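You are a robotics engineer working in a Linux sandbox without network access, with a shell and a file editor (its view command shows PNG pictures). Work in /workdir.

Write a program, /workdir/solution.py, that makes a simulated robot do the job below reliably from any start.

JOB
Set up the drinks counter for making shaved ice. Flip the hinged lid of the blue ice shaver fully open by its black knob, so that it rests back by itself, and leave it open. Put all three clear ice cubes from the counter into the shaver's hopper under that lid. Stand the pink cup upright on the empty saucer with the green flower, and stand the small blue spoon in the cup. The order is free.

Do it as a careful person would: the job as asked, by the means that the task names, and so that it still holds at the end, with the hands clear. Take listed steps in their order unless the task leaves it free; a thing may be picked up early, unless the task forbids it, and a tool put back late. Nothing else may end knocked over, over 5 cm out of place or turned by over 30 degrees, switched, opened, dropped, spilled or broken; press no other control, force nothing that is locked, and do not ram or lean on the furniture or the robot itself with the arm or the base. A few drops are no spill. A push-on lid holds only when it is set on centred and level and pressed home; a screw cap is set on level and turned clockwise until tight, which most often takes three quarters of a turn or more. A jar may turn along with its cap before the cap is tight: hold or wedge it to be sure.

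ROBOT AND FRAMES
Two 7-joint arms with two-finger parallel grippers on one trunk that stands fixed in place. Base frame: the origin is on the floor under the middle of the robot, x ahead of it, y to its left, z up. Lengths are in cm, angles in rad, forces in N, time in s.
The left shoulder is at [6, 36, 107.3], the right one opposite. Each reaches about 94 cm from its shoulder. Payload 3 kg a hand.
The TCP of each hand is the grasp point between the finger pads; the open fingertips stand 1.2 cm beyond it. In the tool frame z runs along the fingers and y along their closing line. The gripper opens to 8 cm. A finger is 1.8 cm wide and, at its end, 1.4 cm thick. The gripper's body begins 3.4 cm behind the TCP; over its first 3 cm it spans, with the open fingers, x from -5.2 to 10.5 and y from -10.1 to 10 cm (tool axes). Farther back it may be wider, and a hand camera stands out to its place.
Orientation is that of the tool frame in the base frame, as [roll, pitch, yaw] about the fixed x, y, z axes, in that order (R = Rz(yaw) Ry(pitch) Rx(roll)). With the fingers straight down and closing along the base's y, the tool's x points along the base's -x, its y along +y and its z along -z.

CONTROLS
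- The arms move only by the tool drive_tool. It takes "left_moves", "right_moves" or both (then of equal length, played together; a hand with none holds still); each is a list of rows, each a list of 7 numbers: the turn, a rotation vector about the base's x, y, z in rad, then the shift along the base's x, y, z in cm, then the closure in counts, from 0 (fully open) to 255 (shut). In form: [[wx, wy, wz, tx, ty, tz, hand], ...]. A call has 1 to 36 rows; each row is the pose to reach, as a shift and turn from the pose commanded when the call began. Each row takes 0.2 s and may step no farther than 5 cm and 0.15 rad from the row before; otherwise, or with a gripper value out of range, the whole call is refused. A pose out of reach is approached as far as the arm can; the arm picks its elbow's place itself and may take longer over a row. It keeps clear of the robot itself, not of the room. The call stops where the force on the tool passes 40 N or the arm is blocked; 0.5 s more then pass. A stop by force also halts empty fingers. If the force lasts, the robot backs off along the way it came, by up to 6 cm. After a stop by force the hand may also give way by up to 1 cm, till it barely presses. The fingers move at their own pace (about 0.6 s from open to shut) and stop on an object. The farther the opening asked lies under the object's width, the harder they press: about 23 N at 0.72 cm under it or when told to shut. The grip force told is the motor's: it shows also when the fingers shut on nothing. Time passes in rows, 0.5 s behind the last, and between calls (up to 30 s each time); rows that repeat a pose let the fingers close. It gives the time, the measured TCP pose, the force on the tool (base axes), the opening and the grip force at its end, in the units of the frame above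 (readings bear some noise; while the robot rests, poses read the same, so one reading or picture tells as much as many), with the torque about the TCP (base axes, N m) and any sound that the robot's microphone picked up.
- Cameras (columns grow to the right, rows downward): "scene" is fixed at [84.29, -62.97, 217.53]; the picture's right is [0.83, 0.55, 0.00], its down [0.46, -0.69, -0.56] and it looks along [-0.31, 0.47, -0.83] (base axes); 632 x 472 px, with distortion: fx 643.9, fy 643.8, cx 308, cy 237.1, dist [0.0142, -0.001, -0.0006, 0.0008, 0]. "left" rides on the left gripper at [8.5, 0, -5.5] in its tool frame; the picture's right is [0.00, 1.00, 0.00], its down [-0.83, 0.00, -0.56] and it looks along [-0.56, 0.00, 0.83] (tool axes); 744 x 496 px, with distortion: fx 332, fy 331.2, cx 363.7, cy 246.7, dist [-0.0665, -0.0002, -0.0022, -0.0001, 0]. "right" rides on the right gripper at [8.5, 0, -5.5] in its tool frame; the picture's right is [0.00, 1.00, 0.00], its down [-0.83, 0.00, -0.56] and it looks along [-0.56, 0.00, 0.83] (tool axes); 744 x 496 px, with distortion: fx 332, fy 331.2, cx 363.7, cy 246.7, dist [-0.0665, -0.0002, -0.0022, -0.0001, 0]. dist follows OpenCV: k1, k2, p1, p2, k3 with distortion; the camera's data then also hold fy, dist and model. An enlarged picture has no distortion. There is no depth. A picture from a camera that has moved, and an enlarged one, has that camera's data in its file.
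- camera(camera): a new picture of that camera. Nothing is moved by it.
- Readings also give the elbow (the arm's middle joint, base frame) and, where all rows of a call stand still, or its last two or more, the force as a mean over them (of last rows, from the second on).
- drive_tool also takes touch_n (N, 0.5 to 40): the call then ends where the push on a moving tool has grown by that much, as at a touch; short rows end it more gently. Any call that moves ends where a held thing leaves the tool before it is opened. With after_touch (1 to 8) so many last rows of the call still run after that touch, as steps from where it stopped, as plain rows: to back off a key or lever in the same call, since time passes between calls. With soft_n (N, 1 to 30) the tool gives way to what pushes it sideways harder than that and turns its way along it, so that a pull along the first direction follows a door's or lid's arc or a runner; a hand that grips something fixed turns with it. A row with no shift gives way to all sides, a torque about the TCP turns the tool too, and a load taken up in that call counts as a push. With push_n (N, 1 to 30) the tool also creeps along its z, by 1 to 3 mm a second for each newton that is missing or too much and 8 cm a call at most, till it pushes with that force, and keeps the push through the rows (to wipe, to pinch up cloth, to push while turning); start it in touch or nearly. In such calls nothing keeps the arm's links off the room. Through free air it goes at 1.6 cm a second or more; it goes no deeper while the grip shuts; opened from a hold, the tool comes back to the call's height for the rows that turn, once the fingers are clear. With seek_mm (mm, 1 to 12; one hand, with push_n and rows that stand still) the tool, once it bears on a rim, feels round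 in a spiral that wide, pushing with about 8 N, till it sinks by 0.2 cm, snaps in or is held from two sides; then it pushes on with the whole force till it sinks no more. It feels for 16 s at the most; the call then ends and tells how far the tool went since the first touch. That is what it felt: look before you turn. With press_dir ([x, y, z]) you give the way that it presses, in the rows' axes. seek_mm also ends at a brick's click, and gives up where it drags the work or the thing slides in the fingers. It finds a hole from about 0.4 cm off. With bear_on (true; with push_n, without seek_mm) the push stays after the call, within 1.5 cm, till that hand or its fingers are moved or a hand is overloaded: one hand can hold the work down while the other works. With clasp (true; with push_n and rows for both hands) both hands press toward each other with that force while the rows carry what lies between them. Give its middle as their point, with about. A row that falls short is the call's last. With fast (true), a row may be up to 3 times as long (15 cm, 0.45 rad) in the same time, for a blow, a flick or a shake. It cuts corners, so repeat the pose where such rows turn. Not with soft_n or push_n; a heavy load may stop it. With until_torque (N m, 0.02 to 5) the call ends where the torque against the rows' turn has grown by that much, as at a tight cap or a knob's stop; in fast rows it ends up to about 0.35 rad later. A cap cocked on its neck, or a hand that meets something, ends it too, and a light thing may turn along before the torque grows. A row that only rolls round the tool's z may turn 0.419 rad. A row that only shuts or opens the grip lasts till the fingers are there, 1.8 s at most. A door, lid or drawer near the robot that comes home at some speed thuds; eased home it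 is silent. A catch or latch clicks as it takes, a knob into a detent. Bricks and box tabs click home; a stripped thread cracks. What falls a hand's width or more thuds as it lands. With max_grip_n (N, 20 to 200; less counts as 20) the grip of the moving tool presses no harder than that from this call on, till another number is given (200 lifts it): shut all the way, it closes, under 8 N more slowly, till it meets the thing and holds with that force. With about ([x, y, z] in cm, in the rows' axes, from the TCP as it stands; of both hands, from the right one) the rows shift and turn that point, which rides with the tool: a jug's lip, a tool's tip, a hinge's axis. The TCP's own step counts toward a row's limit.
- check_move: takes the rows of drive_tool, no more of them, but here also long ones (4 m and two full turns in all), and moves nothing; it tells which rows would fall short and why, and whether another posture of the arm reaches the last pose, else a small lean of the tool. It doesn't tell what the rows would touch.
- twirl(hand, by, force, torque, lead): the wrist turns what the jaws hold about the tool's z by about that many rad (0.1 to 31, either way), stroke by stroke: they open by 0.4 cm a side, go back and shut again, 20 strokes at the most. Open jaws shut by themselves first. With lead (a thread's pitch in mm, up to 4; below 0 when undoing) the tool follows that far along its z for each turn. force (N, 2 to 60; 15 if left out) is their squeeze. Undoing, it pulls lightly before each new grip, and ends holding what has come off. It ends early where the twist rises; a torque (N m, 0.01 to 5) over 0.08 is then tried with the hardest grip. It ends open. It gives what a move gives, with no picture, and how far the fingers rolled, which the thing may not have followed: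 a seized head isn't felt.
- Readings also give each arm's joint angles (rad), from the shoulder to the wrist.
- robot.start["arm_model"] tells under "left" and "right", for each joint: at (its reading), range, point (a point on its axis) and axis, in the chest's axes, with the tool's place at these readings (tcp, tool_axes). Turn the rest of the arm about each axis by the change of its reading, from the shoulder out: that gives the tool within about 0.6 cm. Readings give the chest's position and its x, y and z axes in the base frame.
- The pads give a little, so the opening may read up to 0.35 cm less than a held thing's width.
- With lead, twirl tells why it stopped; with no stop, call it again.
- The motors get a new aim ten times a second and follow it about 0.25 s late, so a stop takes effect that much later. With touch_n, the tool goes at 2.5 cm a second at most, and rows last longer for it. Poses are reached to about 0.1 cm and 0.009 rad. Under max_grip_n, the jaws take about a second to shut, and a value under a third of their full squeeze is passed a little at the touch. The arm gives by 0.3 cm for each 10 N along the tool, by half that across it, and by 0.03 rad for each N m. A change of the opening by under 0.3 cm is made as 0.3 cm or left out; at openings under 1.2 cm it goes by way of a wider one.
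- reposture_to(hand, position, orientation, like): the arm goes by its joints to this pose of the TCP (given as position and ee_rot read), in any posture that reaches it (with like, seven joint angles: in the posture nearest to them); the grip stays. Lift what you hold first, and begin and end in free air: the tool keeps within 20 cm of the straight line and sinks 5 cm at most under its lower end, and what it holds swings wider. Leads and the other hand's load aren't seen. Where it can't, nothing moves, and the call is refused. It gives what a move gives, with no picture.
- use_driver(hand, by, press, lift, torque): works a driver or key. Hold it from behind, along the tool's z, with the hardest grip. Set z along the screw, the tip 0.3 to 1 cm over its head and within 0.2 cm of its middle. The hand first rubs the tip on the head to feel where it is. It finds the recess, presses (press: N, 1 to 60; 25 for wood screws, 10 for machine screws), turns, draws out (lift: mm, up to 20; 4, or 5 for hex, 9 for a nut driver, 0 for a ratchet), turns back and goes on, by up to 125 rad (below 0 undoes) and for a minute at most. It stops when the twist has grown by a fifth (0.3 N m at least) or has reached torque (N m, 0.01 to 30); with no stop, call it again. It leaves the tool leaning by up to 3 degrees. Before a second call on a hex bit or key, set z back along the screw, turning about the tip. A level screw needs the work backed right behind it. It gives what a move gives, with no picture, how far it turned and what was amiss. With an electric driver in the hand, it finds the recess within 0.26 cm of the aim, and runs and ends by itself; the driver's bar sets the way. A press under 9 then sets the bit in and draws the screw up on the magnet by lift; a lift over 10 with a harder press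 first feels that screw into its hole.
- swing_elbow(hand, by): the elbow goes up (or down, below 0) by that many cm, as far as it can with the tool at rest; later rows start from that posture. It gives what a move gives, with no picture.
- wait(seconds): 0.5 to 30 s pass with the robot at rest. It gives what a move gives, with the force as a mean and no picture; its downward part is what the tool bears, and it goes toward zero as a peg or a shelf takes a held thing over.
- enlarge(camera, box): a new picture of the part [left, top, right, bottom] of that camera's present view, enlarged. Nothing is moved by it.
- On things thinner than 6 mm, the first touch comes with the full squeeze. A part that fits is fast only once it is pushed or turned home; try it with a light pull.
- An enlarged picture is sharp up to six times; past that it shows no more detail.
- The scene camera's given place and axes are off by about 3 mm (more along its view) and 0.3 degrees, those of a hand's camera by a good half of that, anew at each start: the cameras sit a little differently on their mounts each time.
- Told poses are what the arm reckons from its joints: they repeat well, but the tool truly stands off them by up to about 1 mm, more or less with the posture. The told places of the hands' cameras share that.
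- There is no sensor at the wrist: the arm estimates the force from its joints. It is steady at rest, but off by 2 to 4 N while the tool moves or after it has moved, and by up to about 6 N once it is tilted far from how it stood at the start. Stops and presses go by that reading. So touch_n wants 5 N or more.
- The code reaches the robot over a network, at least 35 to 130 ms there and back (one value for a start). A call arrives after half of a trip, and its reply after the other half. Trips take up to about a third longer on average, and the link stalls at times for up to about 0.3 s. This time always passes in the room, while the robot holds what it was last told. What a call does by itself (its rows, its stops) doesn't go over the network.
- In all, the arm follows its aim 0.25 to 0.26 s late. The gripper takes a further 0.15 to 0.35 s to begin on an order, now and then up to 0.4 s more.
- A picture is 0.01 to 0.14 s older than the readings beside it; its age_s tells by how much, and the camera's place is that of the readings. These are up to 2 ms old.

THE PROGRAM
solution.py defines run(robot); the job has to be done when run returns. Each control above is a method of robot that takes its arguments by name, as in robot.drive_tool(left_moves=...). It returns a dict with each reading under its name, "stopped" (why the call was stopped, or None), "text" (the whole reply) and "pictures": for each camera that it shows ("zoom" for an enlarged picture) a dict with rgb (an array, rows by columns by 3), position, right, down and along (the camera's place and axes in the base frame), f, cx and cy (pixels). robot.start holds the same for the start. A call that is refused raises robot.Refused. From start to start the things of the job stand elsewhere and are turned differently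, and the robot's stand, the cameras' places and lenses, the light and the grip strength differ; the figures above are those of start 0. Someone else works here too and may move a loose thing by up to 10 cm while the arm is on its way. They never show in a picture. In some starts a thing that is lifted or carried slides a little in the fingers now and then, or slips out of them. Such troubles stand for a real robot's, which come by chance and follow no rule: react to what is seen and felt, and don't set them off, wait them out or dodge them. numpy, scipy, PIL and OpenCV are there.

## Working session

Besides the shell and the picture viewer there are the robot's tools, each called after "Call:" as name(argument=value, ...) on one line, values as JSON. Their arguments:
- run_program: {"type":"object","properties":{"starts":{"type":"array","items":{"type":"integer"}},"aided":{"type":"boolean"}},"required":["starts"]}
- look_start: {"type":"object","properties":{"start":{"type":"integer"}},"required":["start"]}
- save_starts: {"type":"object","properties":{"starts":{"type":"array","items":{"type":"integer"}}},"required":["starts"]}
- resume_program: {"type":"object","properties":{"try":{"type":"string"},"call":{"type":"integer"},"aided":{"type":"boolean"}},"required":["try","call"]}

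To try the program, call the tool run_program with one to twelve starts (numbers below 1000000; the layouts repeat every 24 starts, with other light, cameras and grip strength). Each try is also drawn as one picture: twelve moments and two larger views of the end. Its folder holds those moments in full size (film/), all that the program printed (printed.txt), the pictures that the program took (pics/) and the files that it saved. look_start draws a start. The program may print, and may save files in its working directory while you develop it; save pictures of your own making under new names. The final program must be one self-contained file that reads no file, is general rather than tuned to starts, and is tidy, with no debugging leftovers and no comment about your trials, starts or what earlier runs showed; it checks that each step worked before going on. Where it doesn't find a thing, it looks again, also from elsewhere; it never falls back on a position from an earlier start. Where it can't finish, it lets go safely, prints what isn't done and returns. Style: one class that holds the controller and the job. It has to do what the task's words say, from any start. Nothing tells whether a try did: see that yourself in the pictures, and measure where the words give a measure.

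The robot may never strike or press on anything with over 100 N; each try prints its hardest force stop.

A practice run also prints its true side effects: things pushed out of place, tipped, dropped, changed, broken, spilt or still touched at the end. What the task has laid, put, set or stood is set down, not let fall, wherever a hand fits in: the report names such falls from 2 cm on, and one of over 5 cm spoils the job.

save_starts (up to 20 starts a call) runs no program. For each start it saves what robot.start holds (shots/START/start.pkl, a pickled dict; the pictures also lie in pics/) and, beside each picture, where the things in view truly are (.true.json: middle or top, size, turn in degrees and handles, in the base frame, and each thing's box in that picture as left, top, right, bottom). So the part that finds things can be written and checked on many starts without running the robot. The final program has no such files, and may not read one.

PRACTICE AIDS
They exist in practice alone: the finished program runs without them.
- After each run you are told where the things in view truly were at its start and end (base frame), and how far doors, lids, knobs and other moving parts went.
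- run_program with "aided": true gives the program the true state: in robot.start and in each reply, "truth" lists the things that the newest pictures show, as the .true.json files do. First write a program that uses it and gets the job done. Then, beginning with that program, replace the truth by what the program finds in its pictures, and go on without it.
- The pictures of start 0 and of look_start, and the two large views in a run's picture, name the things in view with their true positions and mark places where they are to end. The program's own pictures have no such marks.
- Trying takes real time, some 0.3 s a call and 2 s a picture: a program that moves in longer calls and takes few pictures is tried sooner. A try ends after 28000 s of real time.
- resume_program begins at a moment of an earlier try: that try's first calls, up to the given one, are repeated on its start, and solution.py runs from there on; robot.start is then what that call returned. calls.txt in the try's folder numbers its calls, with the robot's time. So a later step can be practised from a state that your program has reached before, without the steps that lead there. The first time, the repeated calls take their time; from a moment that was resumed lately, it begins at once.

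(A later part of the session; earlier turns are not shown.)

```bash
cd /workdir && wc -l src/*.py && cat src/p4_job.py
```

```text
    82 src/aided.py
   119 src/aided_old.py
   188 src/p0_head.py
   190 src/p1_vision.py
    66 src/p1b_looks.py
   373 src/p2_arm.py
   148 src/p3_look.py
   219 src/p3a_find.py
   527 src/p4_job.py
    20 src/x1.py
  1932 total
    # ---------------------------------------------------------------- taking and setting down

    def take(self, name, plan_grasp, widths, shape, feel_counter=False):
        """Goes to a thing, looks where it is now, grips it and lifts it. Gives the hand that holds it.

        plan_grasp gives a plan with the thing's frame, the grasp in it, the opening and where the fingers close.
        """
        plan = plan_grasp()
        for _ in range(5):
            hand, _, _ = self.begin(plan, plan and plan["opening"])
            moved = self.look_again(hand, name, plan["frame"])
            seen_from, plan = self.aim[hand][0], plan_grasp()
            if plan and plan["hand"] == hand and moved < 2 and np.linalg.norm(plan["positions"][0] - seen_from) < 6:
                break
        else:
            raise RuntimeError("the %s does not stay where it was seen" % name)
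        hand, positions, axes = self.begin(plan, plan["opening"])
        grasp = plan["closes"]
        if feel_counter:
            self.move(hand, positions[1:grasp], axes[1:grasp], 1.5, touch_n=8)
            self.glide(hand, positions[grasp] - 0.5 * UP, axes[grasp], 0.2, touch_n=5)
            touched = self.pose(hand)[0][2] - positions[grasp][2]
            if touched > 0.3:
                raise RuntimeError("the fingers landed on something above the counter")
            self.move(hand, positions[grasp] + (touched + 0.06) * UP, axes[grasp])
        else:
            self.move(hand, positions[1:grasp + 1], axes[1:grasp + 1], 1.5, touch_n=8)
        if not widths[0] < self.grip(hand, 0.0) < widths[1]:
            self.empty_places += [plan["frame"][0]] if self.width(hand) < 0.1 else []
            self.grip(hand, plan["opening"])
            self.glide(hand, positions[grasp::-1], axes[grasp::-1], 1.5)
            raise RuntimeError("the fingers did not close on the %s" % name)
        self.load[hand] = dict(name=name, shape=shape, widths=widths, grasp=plan["grasp"], first_grasp=plan["grasp"])
        if name == "cube":
            self.cubes = [cube for cube in self.cubes if cube is not plan["frame"]]
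        else:
            setattr(self, name, None)
        self.carry(hand, positions[grasp + 1:plan["lifted"] + 1], axes[grasp + 1:plan["lifted"] + 1], 1.5)
        return hand

    def held_frame(self, hand):
        """Where the held thing is; a grasp is the tool's pose in the thing's frame."""
        return compose(self.pose(hand), inverse(self.load[hand]["grasp"]))

    def check_hold(self, hand):
        load = self.load[hand]
        if load and not load["widths"][0] < self.width(hand) < load["widths"][1]:
            self.load[hand] = None
            raise RuntimeError("the %s slipped out of the fingers" % load["name"])

    def carry(self, hand, positions, axes, pace, **options):
        try:
            self.move(hand, positions, axes, pace, **options)
        finally:
            self.check_hold(hand)

    def begin_loaded(self, hand, plan):
        try:
            return self.begin(plan)
        finally:
            self.check_hold(hand)

    def let_go(self, hand, opening):
        """Opens the fingers and gives the frame in which the thing was left."""
        frame = self.held_frame(hand)
        self.grip(hand, opening)
        self.load[hand] = None
        return frame

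    def carry_keys(self, frame, grasp, spot, swing, bend, height):
        """Key poses of the tool that lift a thing, carry it round a bend and stand it level on a spot."""
        final = turn(UP, swing) @ levelled(frame[1])
        start, end = (np.where(UP > 0, COUNTER + height[:, None], p) for p in (frame[0], spot))
        start[:, 2] = np.maximum(start[:, 2], frame[0][2])
        middle = (start + end) / 2 - bend[:, None] * AHEAD
        middle[:, 0], middle[:, 2] = np.maximum(middle[:, 0], self.front + 5), start[:, 2]
        halfway = turn(UP, swing / 2) @ levelled(frame[1])
        keys = [frame, (start, frame[1]), (middle, halfway), (end, final), (spot, final)]
        return [compose(key, grasp) for key in keys]

    def bring_over(self, hand, spots, spot_cost, without=()):
        """Carries the held thing until it hangs level over one of the spots. Gives the pose that sets it down.

        The thing stays low and level on the way, unless the arm has to change its posture to get there.
        """
        load, frame = self.load[hand], self.held_frame(hand)
        lowest = -np.min(load["shape"][:, 2] - load["shape"][:, 3])
        heights = np.array([3.2, 5.0, 9.0, 15.0]) + lowest
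        which, swing, bend, height = combinations(range(len(spots)), np.arange(-180, 180, 10), [0, 8, 16], heights)
        which = which.astype(int)
        keys = self.carry_keys(frame, load["grasp"], spots[which], swing, bend, height)
        cost = spot_cost[which] + 0.004 * np.abs(swing) + 0.04 * bend + 0.2 * np.abs(height - heights[1])
        if load["name"] == "spoon":
            cost += 4 * np.maximum(0.7 - (turn(UP, swing) @ frame[1])[:, 0, 0], 0)
        clearance = {"balls": self.tool_balls(hand, 3.0), "solids": self.solids(without), "floor": COUNTER - 0.5}
        plan = self.choose([hand], stroke(keys, [2, 10, 10, 3]), cost, from_here=True, **clearance)
        if plan:
            corners = [2, 12, 22] if np.linalg.norm(plan["positions"][22] - plan["positions"][2]) < 3 else slice(2, 23)
            self.carry(hand, plan["positions"][corners], plan["axes"][corners], 3.6)
        else:
            usable = (bend == 0) & (height > heights[0])
            positions, axes = stroke(keys[3:], [3])
            plan = self.choose([hand], (positions[usable], axes[usable]), cost[usable], **clearance)
            self.begin_loaded(hand, plan)
        return plan["positions"][-1], plan["axes"][-1]

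    def set_down(self, hand, position, axes, opening):
        """Lowers the held thing until it is felt to stand, lets go and draws back. Gives its frame."""
        self.carry(hand, position + 1.5 * UP, axes, 1.5, touch_n=8)
        self.glide(hand, position - 0.6 * UP, axes, 0.3, touch_n=5)
        self.check_hold(hand)
        frame = self.let_go(hand, opening)
        self.glide(hand, self.aim[hand][0] - 5.5 * unit(axes[:, 2] - 0.5 * UP), axes, 1.5)
        return frame

    def put_aside(self, hand, near):
        """Stands the held thing on a free part of the counter, as near to the given place as may be.

        A spoon is laid with its bowl away from the robot, where its handle is easiest to take.
        """
        load = self.load[hand]
        x, y = combinations(self.front + np.arange(9, 36, 3), np.arange(self.end + 9, 40, 3))
        spots = np.c_[x, y, np.full(len(x), COUNTER - np.min(load["shape"][:, 2] - load["shape"][:, 3]))]
        size = np.linalg.norm(load["shape"][:, :2], axis=1).max()
        room = gaps(spots[:, None], size, self.solids(), cap=9.0)
        cost = np.where(room > 2, 0.1 * np.linalg.norm(spots[:, :2] - near[:2], axis=1) - 0.3 * room, np.inf)
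        best = np.argsort(cost)[:6]
        position, axes = self.bring_over(hand, spots[best], cost[best])
        at, turned = self.set_down(hand, position, axes, self.width(hand) + 2)
        frame = np.r_[at[:2], spots[0, 2]], levelled(turned)
        if load["name"] == "cube":
            self.cubes.append(frame)
        else:
            setattr(self, load["name"], frame)

    # ---------------------------------------------------------------- the lid

    def lid_is_open(self):
        """The pictures need to show this only roughly once the lid has been felt on its stop."""
        return self.lid >= LID_OPEN - (8.0 if self.lid_felt_home else 3.5)

    def open_lid(self):
        """Swings the lid open by its knob. What the arm cannot follow of the arc, the fingertips finish."""
        self.inspect_shaver()
        if self.lid < LID_STAYS - 8:
            self.swing_lid()
            self.inspect_shaver()
        if LID_STAYS - 8 <= self.lid and not self.lid_is_open():
            self.press_lid_back()
            self.inspect_shaver()
        if not self.lid_is_open():
            raise RuntimeError("the lid stands at only %.0f degrees" % self.lid)

    def plan_swing(self):
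        """A stroke that pinches the knob and swings the lid back as far as the arm can follow.

        The round knob pivots between the fingers, so the hand need not turn as far as the lid.
        """
        count, draw = 12000, self.random.uniform
        last = np.minimum(draw(LID_STAYS, LID_OPEN + 14, count), LID_OPEN + 3)
        bearing, flip = draw(-30, 100, count), 180.0 * self.random.integers(2, size=count)
        first_lean, last_lean = draw(0, 55, count), draw(55, 115, count)
        share = np.linspace(0, 1, 15)
        angles = self.lid + (last[:, None] - self.lid) * share
        lean = first_lean[:, None] + (last_lean - first_lean)[:, None] * share
        in_lid = turn(UP, bearing)[:, None] @ turn(LEFT, -lean) @ turn(UP, flip)[:, None] @ FINGERS_DOWN
        positions, axes = compose(self.lid_frame(angles), (KNOB + 0.15 * UP - 0.3 * in_lid[..., 2], in_lid))
        way_in = stroke([(positions[:, 0] - 5 * axes[:, 0, :, 2], axes[:, 0]), (positions[:, 0], axes[:, 0])], [3])
        away = (positions[:, -1] - draw(3, 9, (count, 1)) * axes[:, -1, :, 2]
                + draw(0, 3, (count, 1)) * self.lid_frame(last)[1][..., 2])
        nod = turn(axes[:, -1, :, 1], draw(-25, 25, count))
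        way_out = stroke([(positions[:, -1], axes[:, -1]), (away, nod @ axes[:, -1])], [4])
        path = tuple(np.concatenate([a[:, :-1], b, c[:, 1:]], 1) for a, b, c in zip(way_in, (positions, axes), way_out))
        lid = np.pad(angles, ((0, 0), (3, 4)), "edge")
        cost = 0.12 * (LID_OPEN + 3 - last) + 1.0 * (last < LID_OPEN + 3) + 0.004 * np.abs(bearing) + 0.3 * (flip > 0)
        balls = hand_balls(KNOB_WIDTH + 1.5)
        ends = gaps(placed(placed(balls[:, :3], *compose(inverse(self.lid_frame(last)), (away, path[1][:, -1]))),
                           *self.shaver), balls[:, 3], [self.lid_plate(0.0)])
        keep = ends > 1.2
        balls[:, 3] += 0.25
        plan = self.choose(HANDS, (path[0][keep], path[1][keep]), cost[keep], balls, self.solids(without=["lid"]),
                           margin=0.2, lid=lid[keep])
        return plan and dict(plan, last=last[keep][plan["index"]])

    def swing_lid(self):
        """Pinches the knob lightly, takes it round the hinge and lets go."""
        plan = self.plan_swing()
        hand, positions, axes = self.begin(plan, KNOB_WIDTH + 1.8)
        positions, axes = self.follow_shaver(hand, positions, axes)
        self.move(hand, positions[1:4], axes[1:4], 1.7, touch_n=8)
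        if self.grip(hand, KNOB_WIDTH - 0.4) < KNOB_WIDTH - 0.25:
            raise RuntimeError("the fingers did not close on the knob")
        self.move(hand, positions[4:16], axes[4:16], 1.5)
        self.glide(hand, positions[16:18], axes[16:18], 1.0, touch_n=8)
        self.lid = min(plan["last"], LID_OPEN)
        self.grip(hand, KNOB_WIDTH + 1.5)
        if not self.glide(hand, positions[18:], axes[18:], 1.5):
            self.back_off(hand)

    def plan_press(self):
        """A stroke that lays the shut fingertips against the lid and eases it back onto its stop."""
        radius, across, pitch, bearing, roll = combinations(
            [7.5, 9.0], [-2, 0, 2], [35, 50, 65, 80], [-35, -15, 0, 15, 35], [-90, -45, 0, 45, 90, 180])
        axes = self.shaver[1] @ turn(UP, bearing) @ turn(LEFT, -pitch) @ turn(UP, roll) @ FINGERS_DOWN
        angles = np.linspace(self.lid - 22, LID_OPEN + 3, 8)
        origins, frames = self.lid_frame(angles)
        normals = frames[:, :, 2]
        balls = hand_balls(0.0)
        foremost = np.einsum("nij,pj,mi->nmp", axes, balls[balls[:, 2] > 1, :3], normals).max(-1)
        touch = np.c_[HINGE[0] - radius, across, np.full(len(radius), 26.05)]
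        positions = origins + apply(frames, touch[:, None]) - (foremost[..., None] + 0.001) * normals
        path = positions, np.repeat(axes[:, None], len(angles), 1)
        cost = 0.01 * np.abs(pitch - 65) + 0.1 * np.abs(across) + 0.003 * np.abs(roll)
        return self.choose(HANDS, path, cost, balls, self.solids(without=["lid"]),
                           lid=np.tile(np.maximum(angles, self.lid), (len(cost), 1)))

    def press_lid_back(self):
        hand, positions, axes = self.begin(self.plan_press(), 0.0)
        self.glide(hand, positions[1:], axes[1:], 0.8, touch_n=6)
        self.lid, self.lid_felt_home = LID_OPEN, np.linalg.norm(self.pose(hand)[0] - positions[-1]) < 1.0
        self.move(hand, positions[0], axes[0], 2.0)

    # ---------------------------------------------------------------- the ice

    def ice_is_loaded(self):
        return self.loaded >= CUBES and not self.cubes

    def load_ice(self):
        """Puts one more cube into the hopper. A hand that cannot reach deep into it passes the cube to the other."""
        if self.lid < LID_OPEN - 10:
            raise RuntimeError("the lid is not open")
        if not self.cubes:
            raise RuntimeError("an ice cube was not found")
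        level = np.array([0.0, 0.0, 0.55]), turn(LEFT, -15.0) @ FINGERS_DOWN
        trial = {hand: self.plan_release(hand, level, 4.0) for hand in HANDS}
        good = [hand for hand in HANDS if trial[hand] and trial[hand]["fall"] < 2]
        good = good or [hand for hand in HANDS if trial[hand]]
        hand = self.take("cube", lambda: self.plan_cube_grasp(good) or self.plan_cube_grasp(HANDS), (2.2, 3.2),
                         as_balls(cube_corners()))
        for _ in range(3):
            plan = self.plan_release(hand, self.load[hand]["grasp"], 4.5)
            if hand not in good and (plan is None or plan["fall"] > 2.3):
                return self.put_aside(hand, self.shaver[0] - 22 * AHEAD + 8 * LEFT)
            positions, axes = self.follow_shaver(*self.begin_loaded(hand, plan))
            self.carry(hand, positions[1], axes[1], 1.5, touch_n=8)
            self.glide(hand, positions[-1], axes[-1], 1.0, touch_n=6)
            self.check_hold(hand)
            self.hopper_spots.append(self.held_frame(hand)[0])
            height = placed(cube_corners(), *self.held_frame(hand))[:, 2].min() - COUNTER - HOPPER_FLOOR
            if height < max(3.4, plan["fall"] + 0.4):
                self.release_cube(hand)
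                return self.move(hand, positions[0], axes[0], 1.5)
            self.carry(hand, positions[0], axes[0], 1.5)
        raise RuntimeError("the cube did not get down into the hopper")

    def release_cube(self, hand):
        """Opens the fingers as far as the hopper allows, then feels just above whether the cube has left them."""
        at, axes = self.aim[hand]
        openings = np.arange(self.width(hand) + 0.6, 4.6, 0.15)
        balls = np.array([hand_balls(opening) for opening in openings])
< truncated lines 272-277 >
... * UP, axes, 1.0)
            if self.grip(hand, 1.5) < 2.0:
                return
            self.glide(hand, at, axes, 1.0, touch_n=6)
            self.grip(hand, opening + more)
        raise RuntimeError("the cube stays between the fingers")

    def plan_cube_grasp(self, hands):
        """The best grasp on any cube that lies about: across two faces, leaning as need be.

        In tight places the fingers open less, or the hand stands aside and the fingers draw the cube in.
        """
        for opening, shifts in ((5.0, [0]), (4.1, [0]), (OPEN, [-1.9, 1.9])):
            face, twist, pitch, roll, steep, shift = combinations(
                [0, 90, 180, 270], [0, -14, 14], np.arange(-50, 51, 10), [0, -12, 12], [0, 1], shifts)
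            flush = turn(UP, face) @ turn(LEFT, pitch) @ FINGERS_DOWN
            in_cube = turn(UP, face + twist) @ turn(AHEAD, roll) @ turn(LEFT, pitch) @ FINGERS_DOWN
            cost = (pitch / 40) ** 2 + np.abs(twist) / 10 + np.abs(roll) / 7 + 0.2 * steep
            back = 0.55 + 0.0035 * np.abs(pitch)[:, None]
            plans = []
            for cube in self.cubes:
                at, axes = compose(cube, (shift[:, None] * in_cube[..., 1] - back * in_cube[..., 2], in_cube))
                above = at + 7.5 * unit(steep[:, None] * 1.5 * UP - axes[..., 2])
                others = [box(-CUBE_HALF, CUBE_HALF, *c) for c in self.cubes if c is not cube]
                plan = self.choose(hands, stroke([(above, axes), (at, axes)], [4]), cost, hand_balls(opening),
                                   self.solids(without=["cubes"]) + others, floor=COUNTER + 0.15)
                if plan:
                    i = plan["index"]
                    there_and_back = {key: np.r_[plan[key], plan[key][-2::-1]] for key in ("positions", "axes")}
                    plans.append(dict(plan, frame=cube, grasp=(-back[i] * flush[i, :, 2], flush[i]), opening=opening,
                                      closes=4, lifted=8, **there_and_back))
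                    if plan["cost"] < 2.5 and cube is self.cubes[0]:
                        break
            if plans:
                best = min(plans, key=lambda plan: plan["cost"])
                self.cubes.sort(key=lambda cube: cube is not best["frame"])
                return best
        return None

    def plan_release(self, hand, grasp, most_fall):
        """A stroke that lowers a held cube as deep into the hopper as the hand will go, filling it from the back."""
        count, draw = 1500, self.random.uniform
        bearing, flip = draw(-55, 55, count), 180.0 * (draw(0, 1, count) < 0.3)
        lean = turn(AHEAD, draw(-5, 5, count)) @ turn(LEFT, -draw(-8, 38, count))
        axes = self.shaver[1] @ turn(UP, bearing) @ lean @ turn(UP, flip) @ FINGERS_DOWN
        cube_at, cube_axes = inverse(grasp)
        corners = placed(cube_corners(), cube_at, cube_axes)
        balls = np.r_[hand_balls(2 * CUBE_HALF[0] + 0.6), as_balls(corners, -0.1)]
        spot = draw(-3.1, 3.1, (count, 1)) * heading(bearing) + draw(-0.8, 0.8, (count, 1)) * heading(bearing + 90)
        lowest = self.shaver[0] + spot @ self.shaver[1].T - apply(axes, cube_at)
        lowest[:, 2] = COUNTER + HOPPER_FLOOR - placed(corners, np.zeros(3), axes)[..., 2].min(1)
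        falls = np.arange(most_fall, 0.4, -0.25)
        points = placed(balls[:, :3], lowest[:, None] + falls[:, None] * UP, axes[:, None])
        clear = np.logical_and.accumulate(gaps(points, balls[:, 3], self.solids(), cap=1.0) > 0.37, axis=1)
        fall = falls[np.maximum(clear.sum(1) - 1, 0)]
        low = lowest + fall[:, None] * UP
        middle = low + apply(axes, cube_at)
        crowd = sum(np.maximum(3.2 - np.linalg.norm((middle - other)[:, :2], axis=1), 0) for other in self.hopper_spots)
        tipped = 1 - np.abs((axes @ cube_axes)[:, 2]).max(1)
        depth = {0: -0.6, 1: 0.3}.get(self.loaded, 0) * spot[:, 0]
        cost = 0.3 * fall + 4 * np.maximum(fall - 1.8, 0) + 1.5 * crowd + 3 * tipped + depth
        keep = np.flatnonzero(clear[:, 0])
        if not len(keep):
            return None
        path = stroke([(lowest[keep] + 8.5 * UP, axes[keep]), (low[keep], axes[keep])], [6])
        plan = self.choose([hand], path, cost[keep], balls, self.solids())
        return plan and dict(plan, fall=fall[keep[plan["index"]]])

    # ---------------------------------------------------------------- the cup

    def cup_is_set(self):
        return (self.cup is not None and self.saucer is not None and self.cup[1][2, 2] > 0.98
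                and np.linalg.norm(self.cup[0][:2] - self.saucer[:2]) < 1.5)

    def plan_cup_grasp(self):
        """A pinch of the cup's wall from which the cup can be carried to the saucer."""
        slope = np.degrees(np.arctan2(CUP_RIM - CUP_FOOT, CUP_HEIGHT))
        bearing, flip, pitch, swing, bend, height = combinations(np.arange(0, 360, 20), [0, 180], [0, -25, 25],
                                                                 np.arange(-120, 121, 30), [0, 8, 16], [3.2, 6])
        wall = turn(UP, bearing) @ turn(AHEAD, -slope)
        grasp = (apply(wall, -1.6 * UP) + apply(turn(UP, bearing), np.array([0, CUP_RIM - 0.15, CUP_HEIGHT])),
                 wall @ turn(LEFT, pitch) @ turn(UP, flip) @ FINGERS_DOWN)
        keys = self.carry_keys(self.cup, grasp, self.saucer + SAUCER_WELL * UP, swing, bend, height)
        at, axes = keys[0]
        path = stroke([(at + 7 * compose(self.cup, (at, wall))[1][..., 2], axes)] + keys, [3, 2, 10, 10, 3])
        cost = np.abs(pitch) / 25 + 0.004 * np.abs(swing) + 0.04 * bend
        rim = np.r_[circle(CUP_RIM, CUP_HEIGHT, 12), circle(CUP_FOOT, 0, 8)]
        solids = self.solids(without=["cup", "saucer"])
        carried = placed(rim, *compose(path, inverse((grasp[0][:, None], grasp[1][:, None]))))[:, 5:]
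        cost = np.where(gaps(carried, 0.0, solids, cap=1.0).min(1) > 0.5, cost, cost + 50)
        plan = self.choose(HANDS, path, cost, hand_balls(3.0), solids)
        return plan and dict(plan, frame=self.cup, grasp=(grasp[0][plan["index"]], grasp[1][plan["index"]]),
                             opening=3.0, closes=3, lifted=5)

    def set_cup(self):
        """Carries the cup over the saucer, looks at both, sets it down and checks how it stands."""
        if self.cup is None or self.saucer is None:
            raise RuntimeError("the %s was not found" % ("saucer" if self.cup else "cup"))
        shape = as_balls(np.r_[circle(CUP_RIM, CUP_HEIGHT, 16), circle(4.1, 3.3, 12), circle(CUP_FOOT, 0, 12)])
        hand = self.take("cup", self.plan_cup_grasp, (0.1, 1.2), shape)
        if self.spoon and not self.spoon_lies_flat():
            self.spoon = None
        for _ in range(4):
            aimed_at = self.saucer
            position, axes = self.bring_over(hand, (aimed_at + SAUCER_WELL * UP)[None], np.zeros(1), without=["saucer"])
            self.look_at_cup_and_saucer(hand)
            if np.linalg.norm(self.saucer - aimed_at) < 1 and self.held_frame(hand)[1][2, 2] > 0.95:
                break
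        else:
            raise RuntimeError("the saucer does not stay where it was seen")
        upright = self.saucer + SAUCER_WELL * UP, levelled(self.held_frame(hand)[1])
        position, axes = compose(upright, self.load[hand]["grasp"])
        self.carry(hand, np.r_[position[:2], self.aim[hand][0][2]], axes, 1.0)
        self.cup = self.set_down(hand, position, axes, 3.0)
        self.inspect_cup()
        if not self.cup_is_set():
            raise RuntimeError("the cup does not stand in the middle of the saucer")

    # ---------------------------------------------------------------- the spoon

    def spoon_lies_flat(self):
        return abs(self.spoon[1][2, 0]) < 0.5

    def spoon_is_in_cup(self):
        return (self.spoon is not None and self.cup is not None and not self.spoon_lies_flat()
                and np.linalg.norm(self.spoon[0][:2] - self.cup[0][:2]) < CUP_RIM)

    def plan_stand(self, hand, grasp):
        """A stroke that lowers the held spoon, bowl first, to just above where it will lean in the cup."""
        bearing, slope, roll, rise = combinations(np.arange(0, 360, 15), [45, 53], [0, -20, 20], [1, 0])
        axes = turn(UP, bearing) @ turn(LEFT, slope) @ turn(AHEAD, roll)
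        outward = (2.2 - 0.11 * (slope - 45))[:, None] * heading(bearing)
        frames = [(self.cup[0] + (CUP_FLOOR + lift) * UP + share * outward - SPOON_HALF * axes[..., 0], axes)
                  for share, lift in ((0.45, 8.5), (0.8, 2), (1, 0.3))]
        keys = [compose(frame, grasp) for frame in frames]
        at, turned = keys[-1]
        path = stroke(keys + [(at + 6 * unit(rise[:, None] * UP - turned[..., 2]), turned)], [3, 2, 3])
        swept = placed(SPOON_BALLS[:, :3], *stroke(frames, [3, 2]))
        room = gaps(swept, SPOON_BALLS[:, 3], self.solids(without=["cup", "saucer"]))
        cost = (slope - 45) / 8 + np.abs(roll) / 25 + 0.1 * rise + 50 * (room.min(1) < 0.5)
        plan = self.choose([hand], path, cost, hand_balls(2.6), self.solids(without=["spoon"]))
        return plan if plan and plan["cost"] < 50 else None

    def plan_spoon_grasp(self):
        """A pinch of the spoon's handle, if possible one with which it can then be stood in the cup."""
        along, lean, flip = combinations([-3.5, -4.8], [0, 12, 25, 38, -15, -30, -45], [0, 180])
        in_spoon = turn(LEFT, -lean) @ turn(UP, flip) @ FINGERS_DOWN
        tips = placed(np.array([[-0.9, 0, 1.2], [0.9, 0, 1.2]]), np.zeros(3), in_spoon)
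        grasp = np.c_[along - tips[..., 0].mean(1), np.zeros(len(tips)), -0.2 - tips[..., 2].min(1)], in_spoon
        at, axes = compose(self.spoon, grasp)
        keys = at + 8 * unit(UP - axes[..., 2]), at + 1.2 * UP, at, at + 4 * UP
        path = stroke([(key, axes) for key in keys], [3, 1, 2])
        plans = []
        for hand, i in itertools.product(HANDS, range(len(lean))):
            cost = np.array([abs(lean[i] - 8) / 25 + 0.3 * (along[0] - along[i])])
            plan = self.choose([hand], (path[0][i:i + 1], path[1][i:i + 1]), cost, hand_balls(2.8),
                               self.solids(without=["spoon"]), floor=COUNTER - 0.3)
            if plan:
                plans.append(dict(plan, frame=self.spoon, grasp=(grasp[0][i], grasp[1][i]), opening=2.8,
                                  closes=4, lifted=6))
        plans.sort(key=lambda plan: plan["cost"])
        stands = ((plan, self.plan_stand(plan["hand"], plan["grasp"])) for plan in plans)
        fitting = list(itertools.islice(((plan["cost"] + stand["cost"], plan) for plan, stand in stands if stand), 5))
        return min(fitting, key=lambda pair: pair[0])[1] if fitting else next(iter(plans), None)

    def stand_spoon(self):
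        """Brings the spoon over the cup, looks at both, leans it in and checks how it stands."""
        if not self.cup_is_set():
            raise RuntimeError("the cup is not on the saucer")
        if self.spoon is None:
            self.inspect_cup()
            if self.spoon_is_in_cup():
                return
            raise RuntimeError("the spoon was not found")
        hand = self.take("spoon", self.plan_spoon_grasp, (0.3, 1.4), SPOON_BALLS, feel_counter=True)
        for tolerance in (0.7, 0.7, 1.0, 1.5, 1.5):
            plan = self.plan_stand(hand, self.load[hand]["grasp"])
            if plan is None:
                return self.put_aside(hand, np.array([self.front + 15, 0.0]))
            _, positions, axes = self.begin_loaded(hand, plan)
            if self.look_at_spoon_and_cup(hand) > tolerance:
                continue
            self.glide(hand, positions[1:6], axes[1:6], 1.2, touch_n=6)
            self.check_hold(hand)
            tip = placed(SPOON_HALF * AHEAD[None], *self.held_frame(hand))[0]
            if tip[2] < self.cup[0][2] + 2.5:
                break
            self.carry(hand, positions[0], axes[0], 1.5)
        else:
            raise RuntimeError("the spoon did not get down into the cup")
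        self.spoon = self.let_go(hand, 2.6)
        self.move(hand, positions[6:], axes[6:], 1.5)
        self.inspect_cup()
        if not self.spoon_is_in_cup():
            raise RuntimeError("the spoon does not stand in the cup")

    # ---------------------------------------------------------------- the job

    def parts(self):
        """The parts of the job: what each is called, whether it holds now, and the step that works on it."""
        return [("the lid is fully open", self.lid_is_open(), self.open_lid),
                ("all ice cubes are in the hopper", self.ice_is_loaded(), self.load_ice),
                ("the cup stands on the saucer", self.cup_is_set(), self.set_cup),
                ("the spoon stands in the cup", self.spoon_is_in_cup(), self.stand_spoon)]

    def attempt(self, step):
        """Runs a step; after a setback, frees the hands. Tells whether the step went through."""
        try:
            step()
            return True
        except (RuntimeError, self.robot.Refused) as setback:
            print("Setback: %s." % setback)
        for hand in HANDS:
            try:
                self.free(hand)
            except (RuntimeError, self.robot.Refused) as setback:
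                print("Setback while freeing the %s hand: %s." % (hand, setback))
        return False

    def free(self, hand):
        """Sets down what the hand holds and takes it out into the open."""
        with contextlib.suppress(RuntimeError):
            self.check_hold(hand)
        if self.load[hand] is None and self.reading[hand + "_grip_force"] > 3:
            self.grip(hand, min(OPEN, self.width(hand) + 1.5))
        self.back_off(hand)
        if self.load[hand] is not None:
            self.put_aside(hand, self.held_frame(hand)[0])

    def clear_hands(self):
        for hand in HANDS:
            self.free(hand)
            self.park(hand)

    def work(self):
        """Works on the open parts in turn, looking round anew after each setback, until all hold or are given up."""
        setbacks, checked = [0] * len(self.parts()), False
        for _ in range(40):
            open_parts = [(setbacks[i] // 2, i, step) for i, (_, done, step) in enumerate(self.parts())
                          if not done and setbacks[i] < 8]
            if open_parts:
                _, i, step = min(open_parts)
                checked = False
                if not self.attempt(step):
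                    setbacks[i] += 1
                    self.attempt(self.survey)
            elif checked:
                return
            else:
                checked = self.attempt(self.final_look) or self.attempt(self.survey)

    def run(self):
        self.first_survey()
        if any(self.attempt(self.survey) for _ in range(4)):
            self.work()
        self.attempt(self.clear_hands)
        for name, done, _ in self.parts():
            print(("Done: %s." if done else "NOT DONE: %s.") % name)


def run(robot):
    ShavedIceSetup(robot).run()
```

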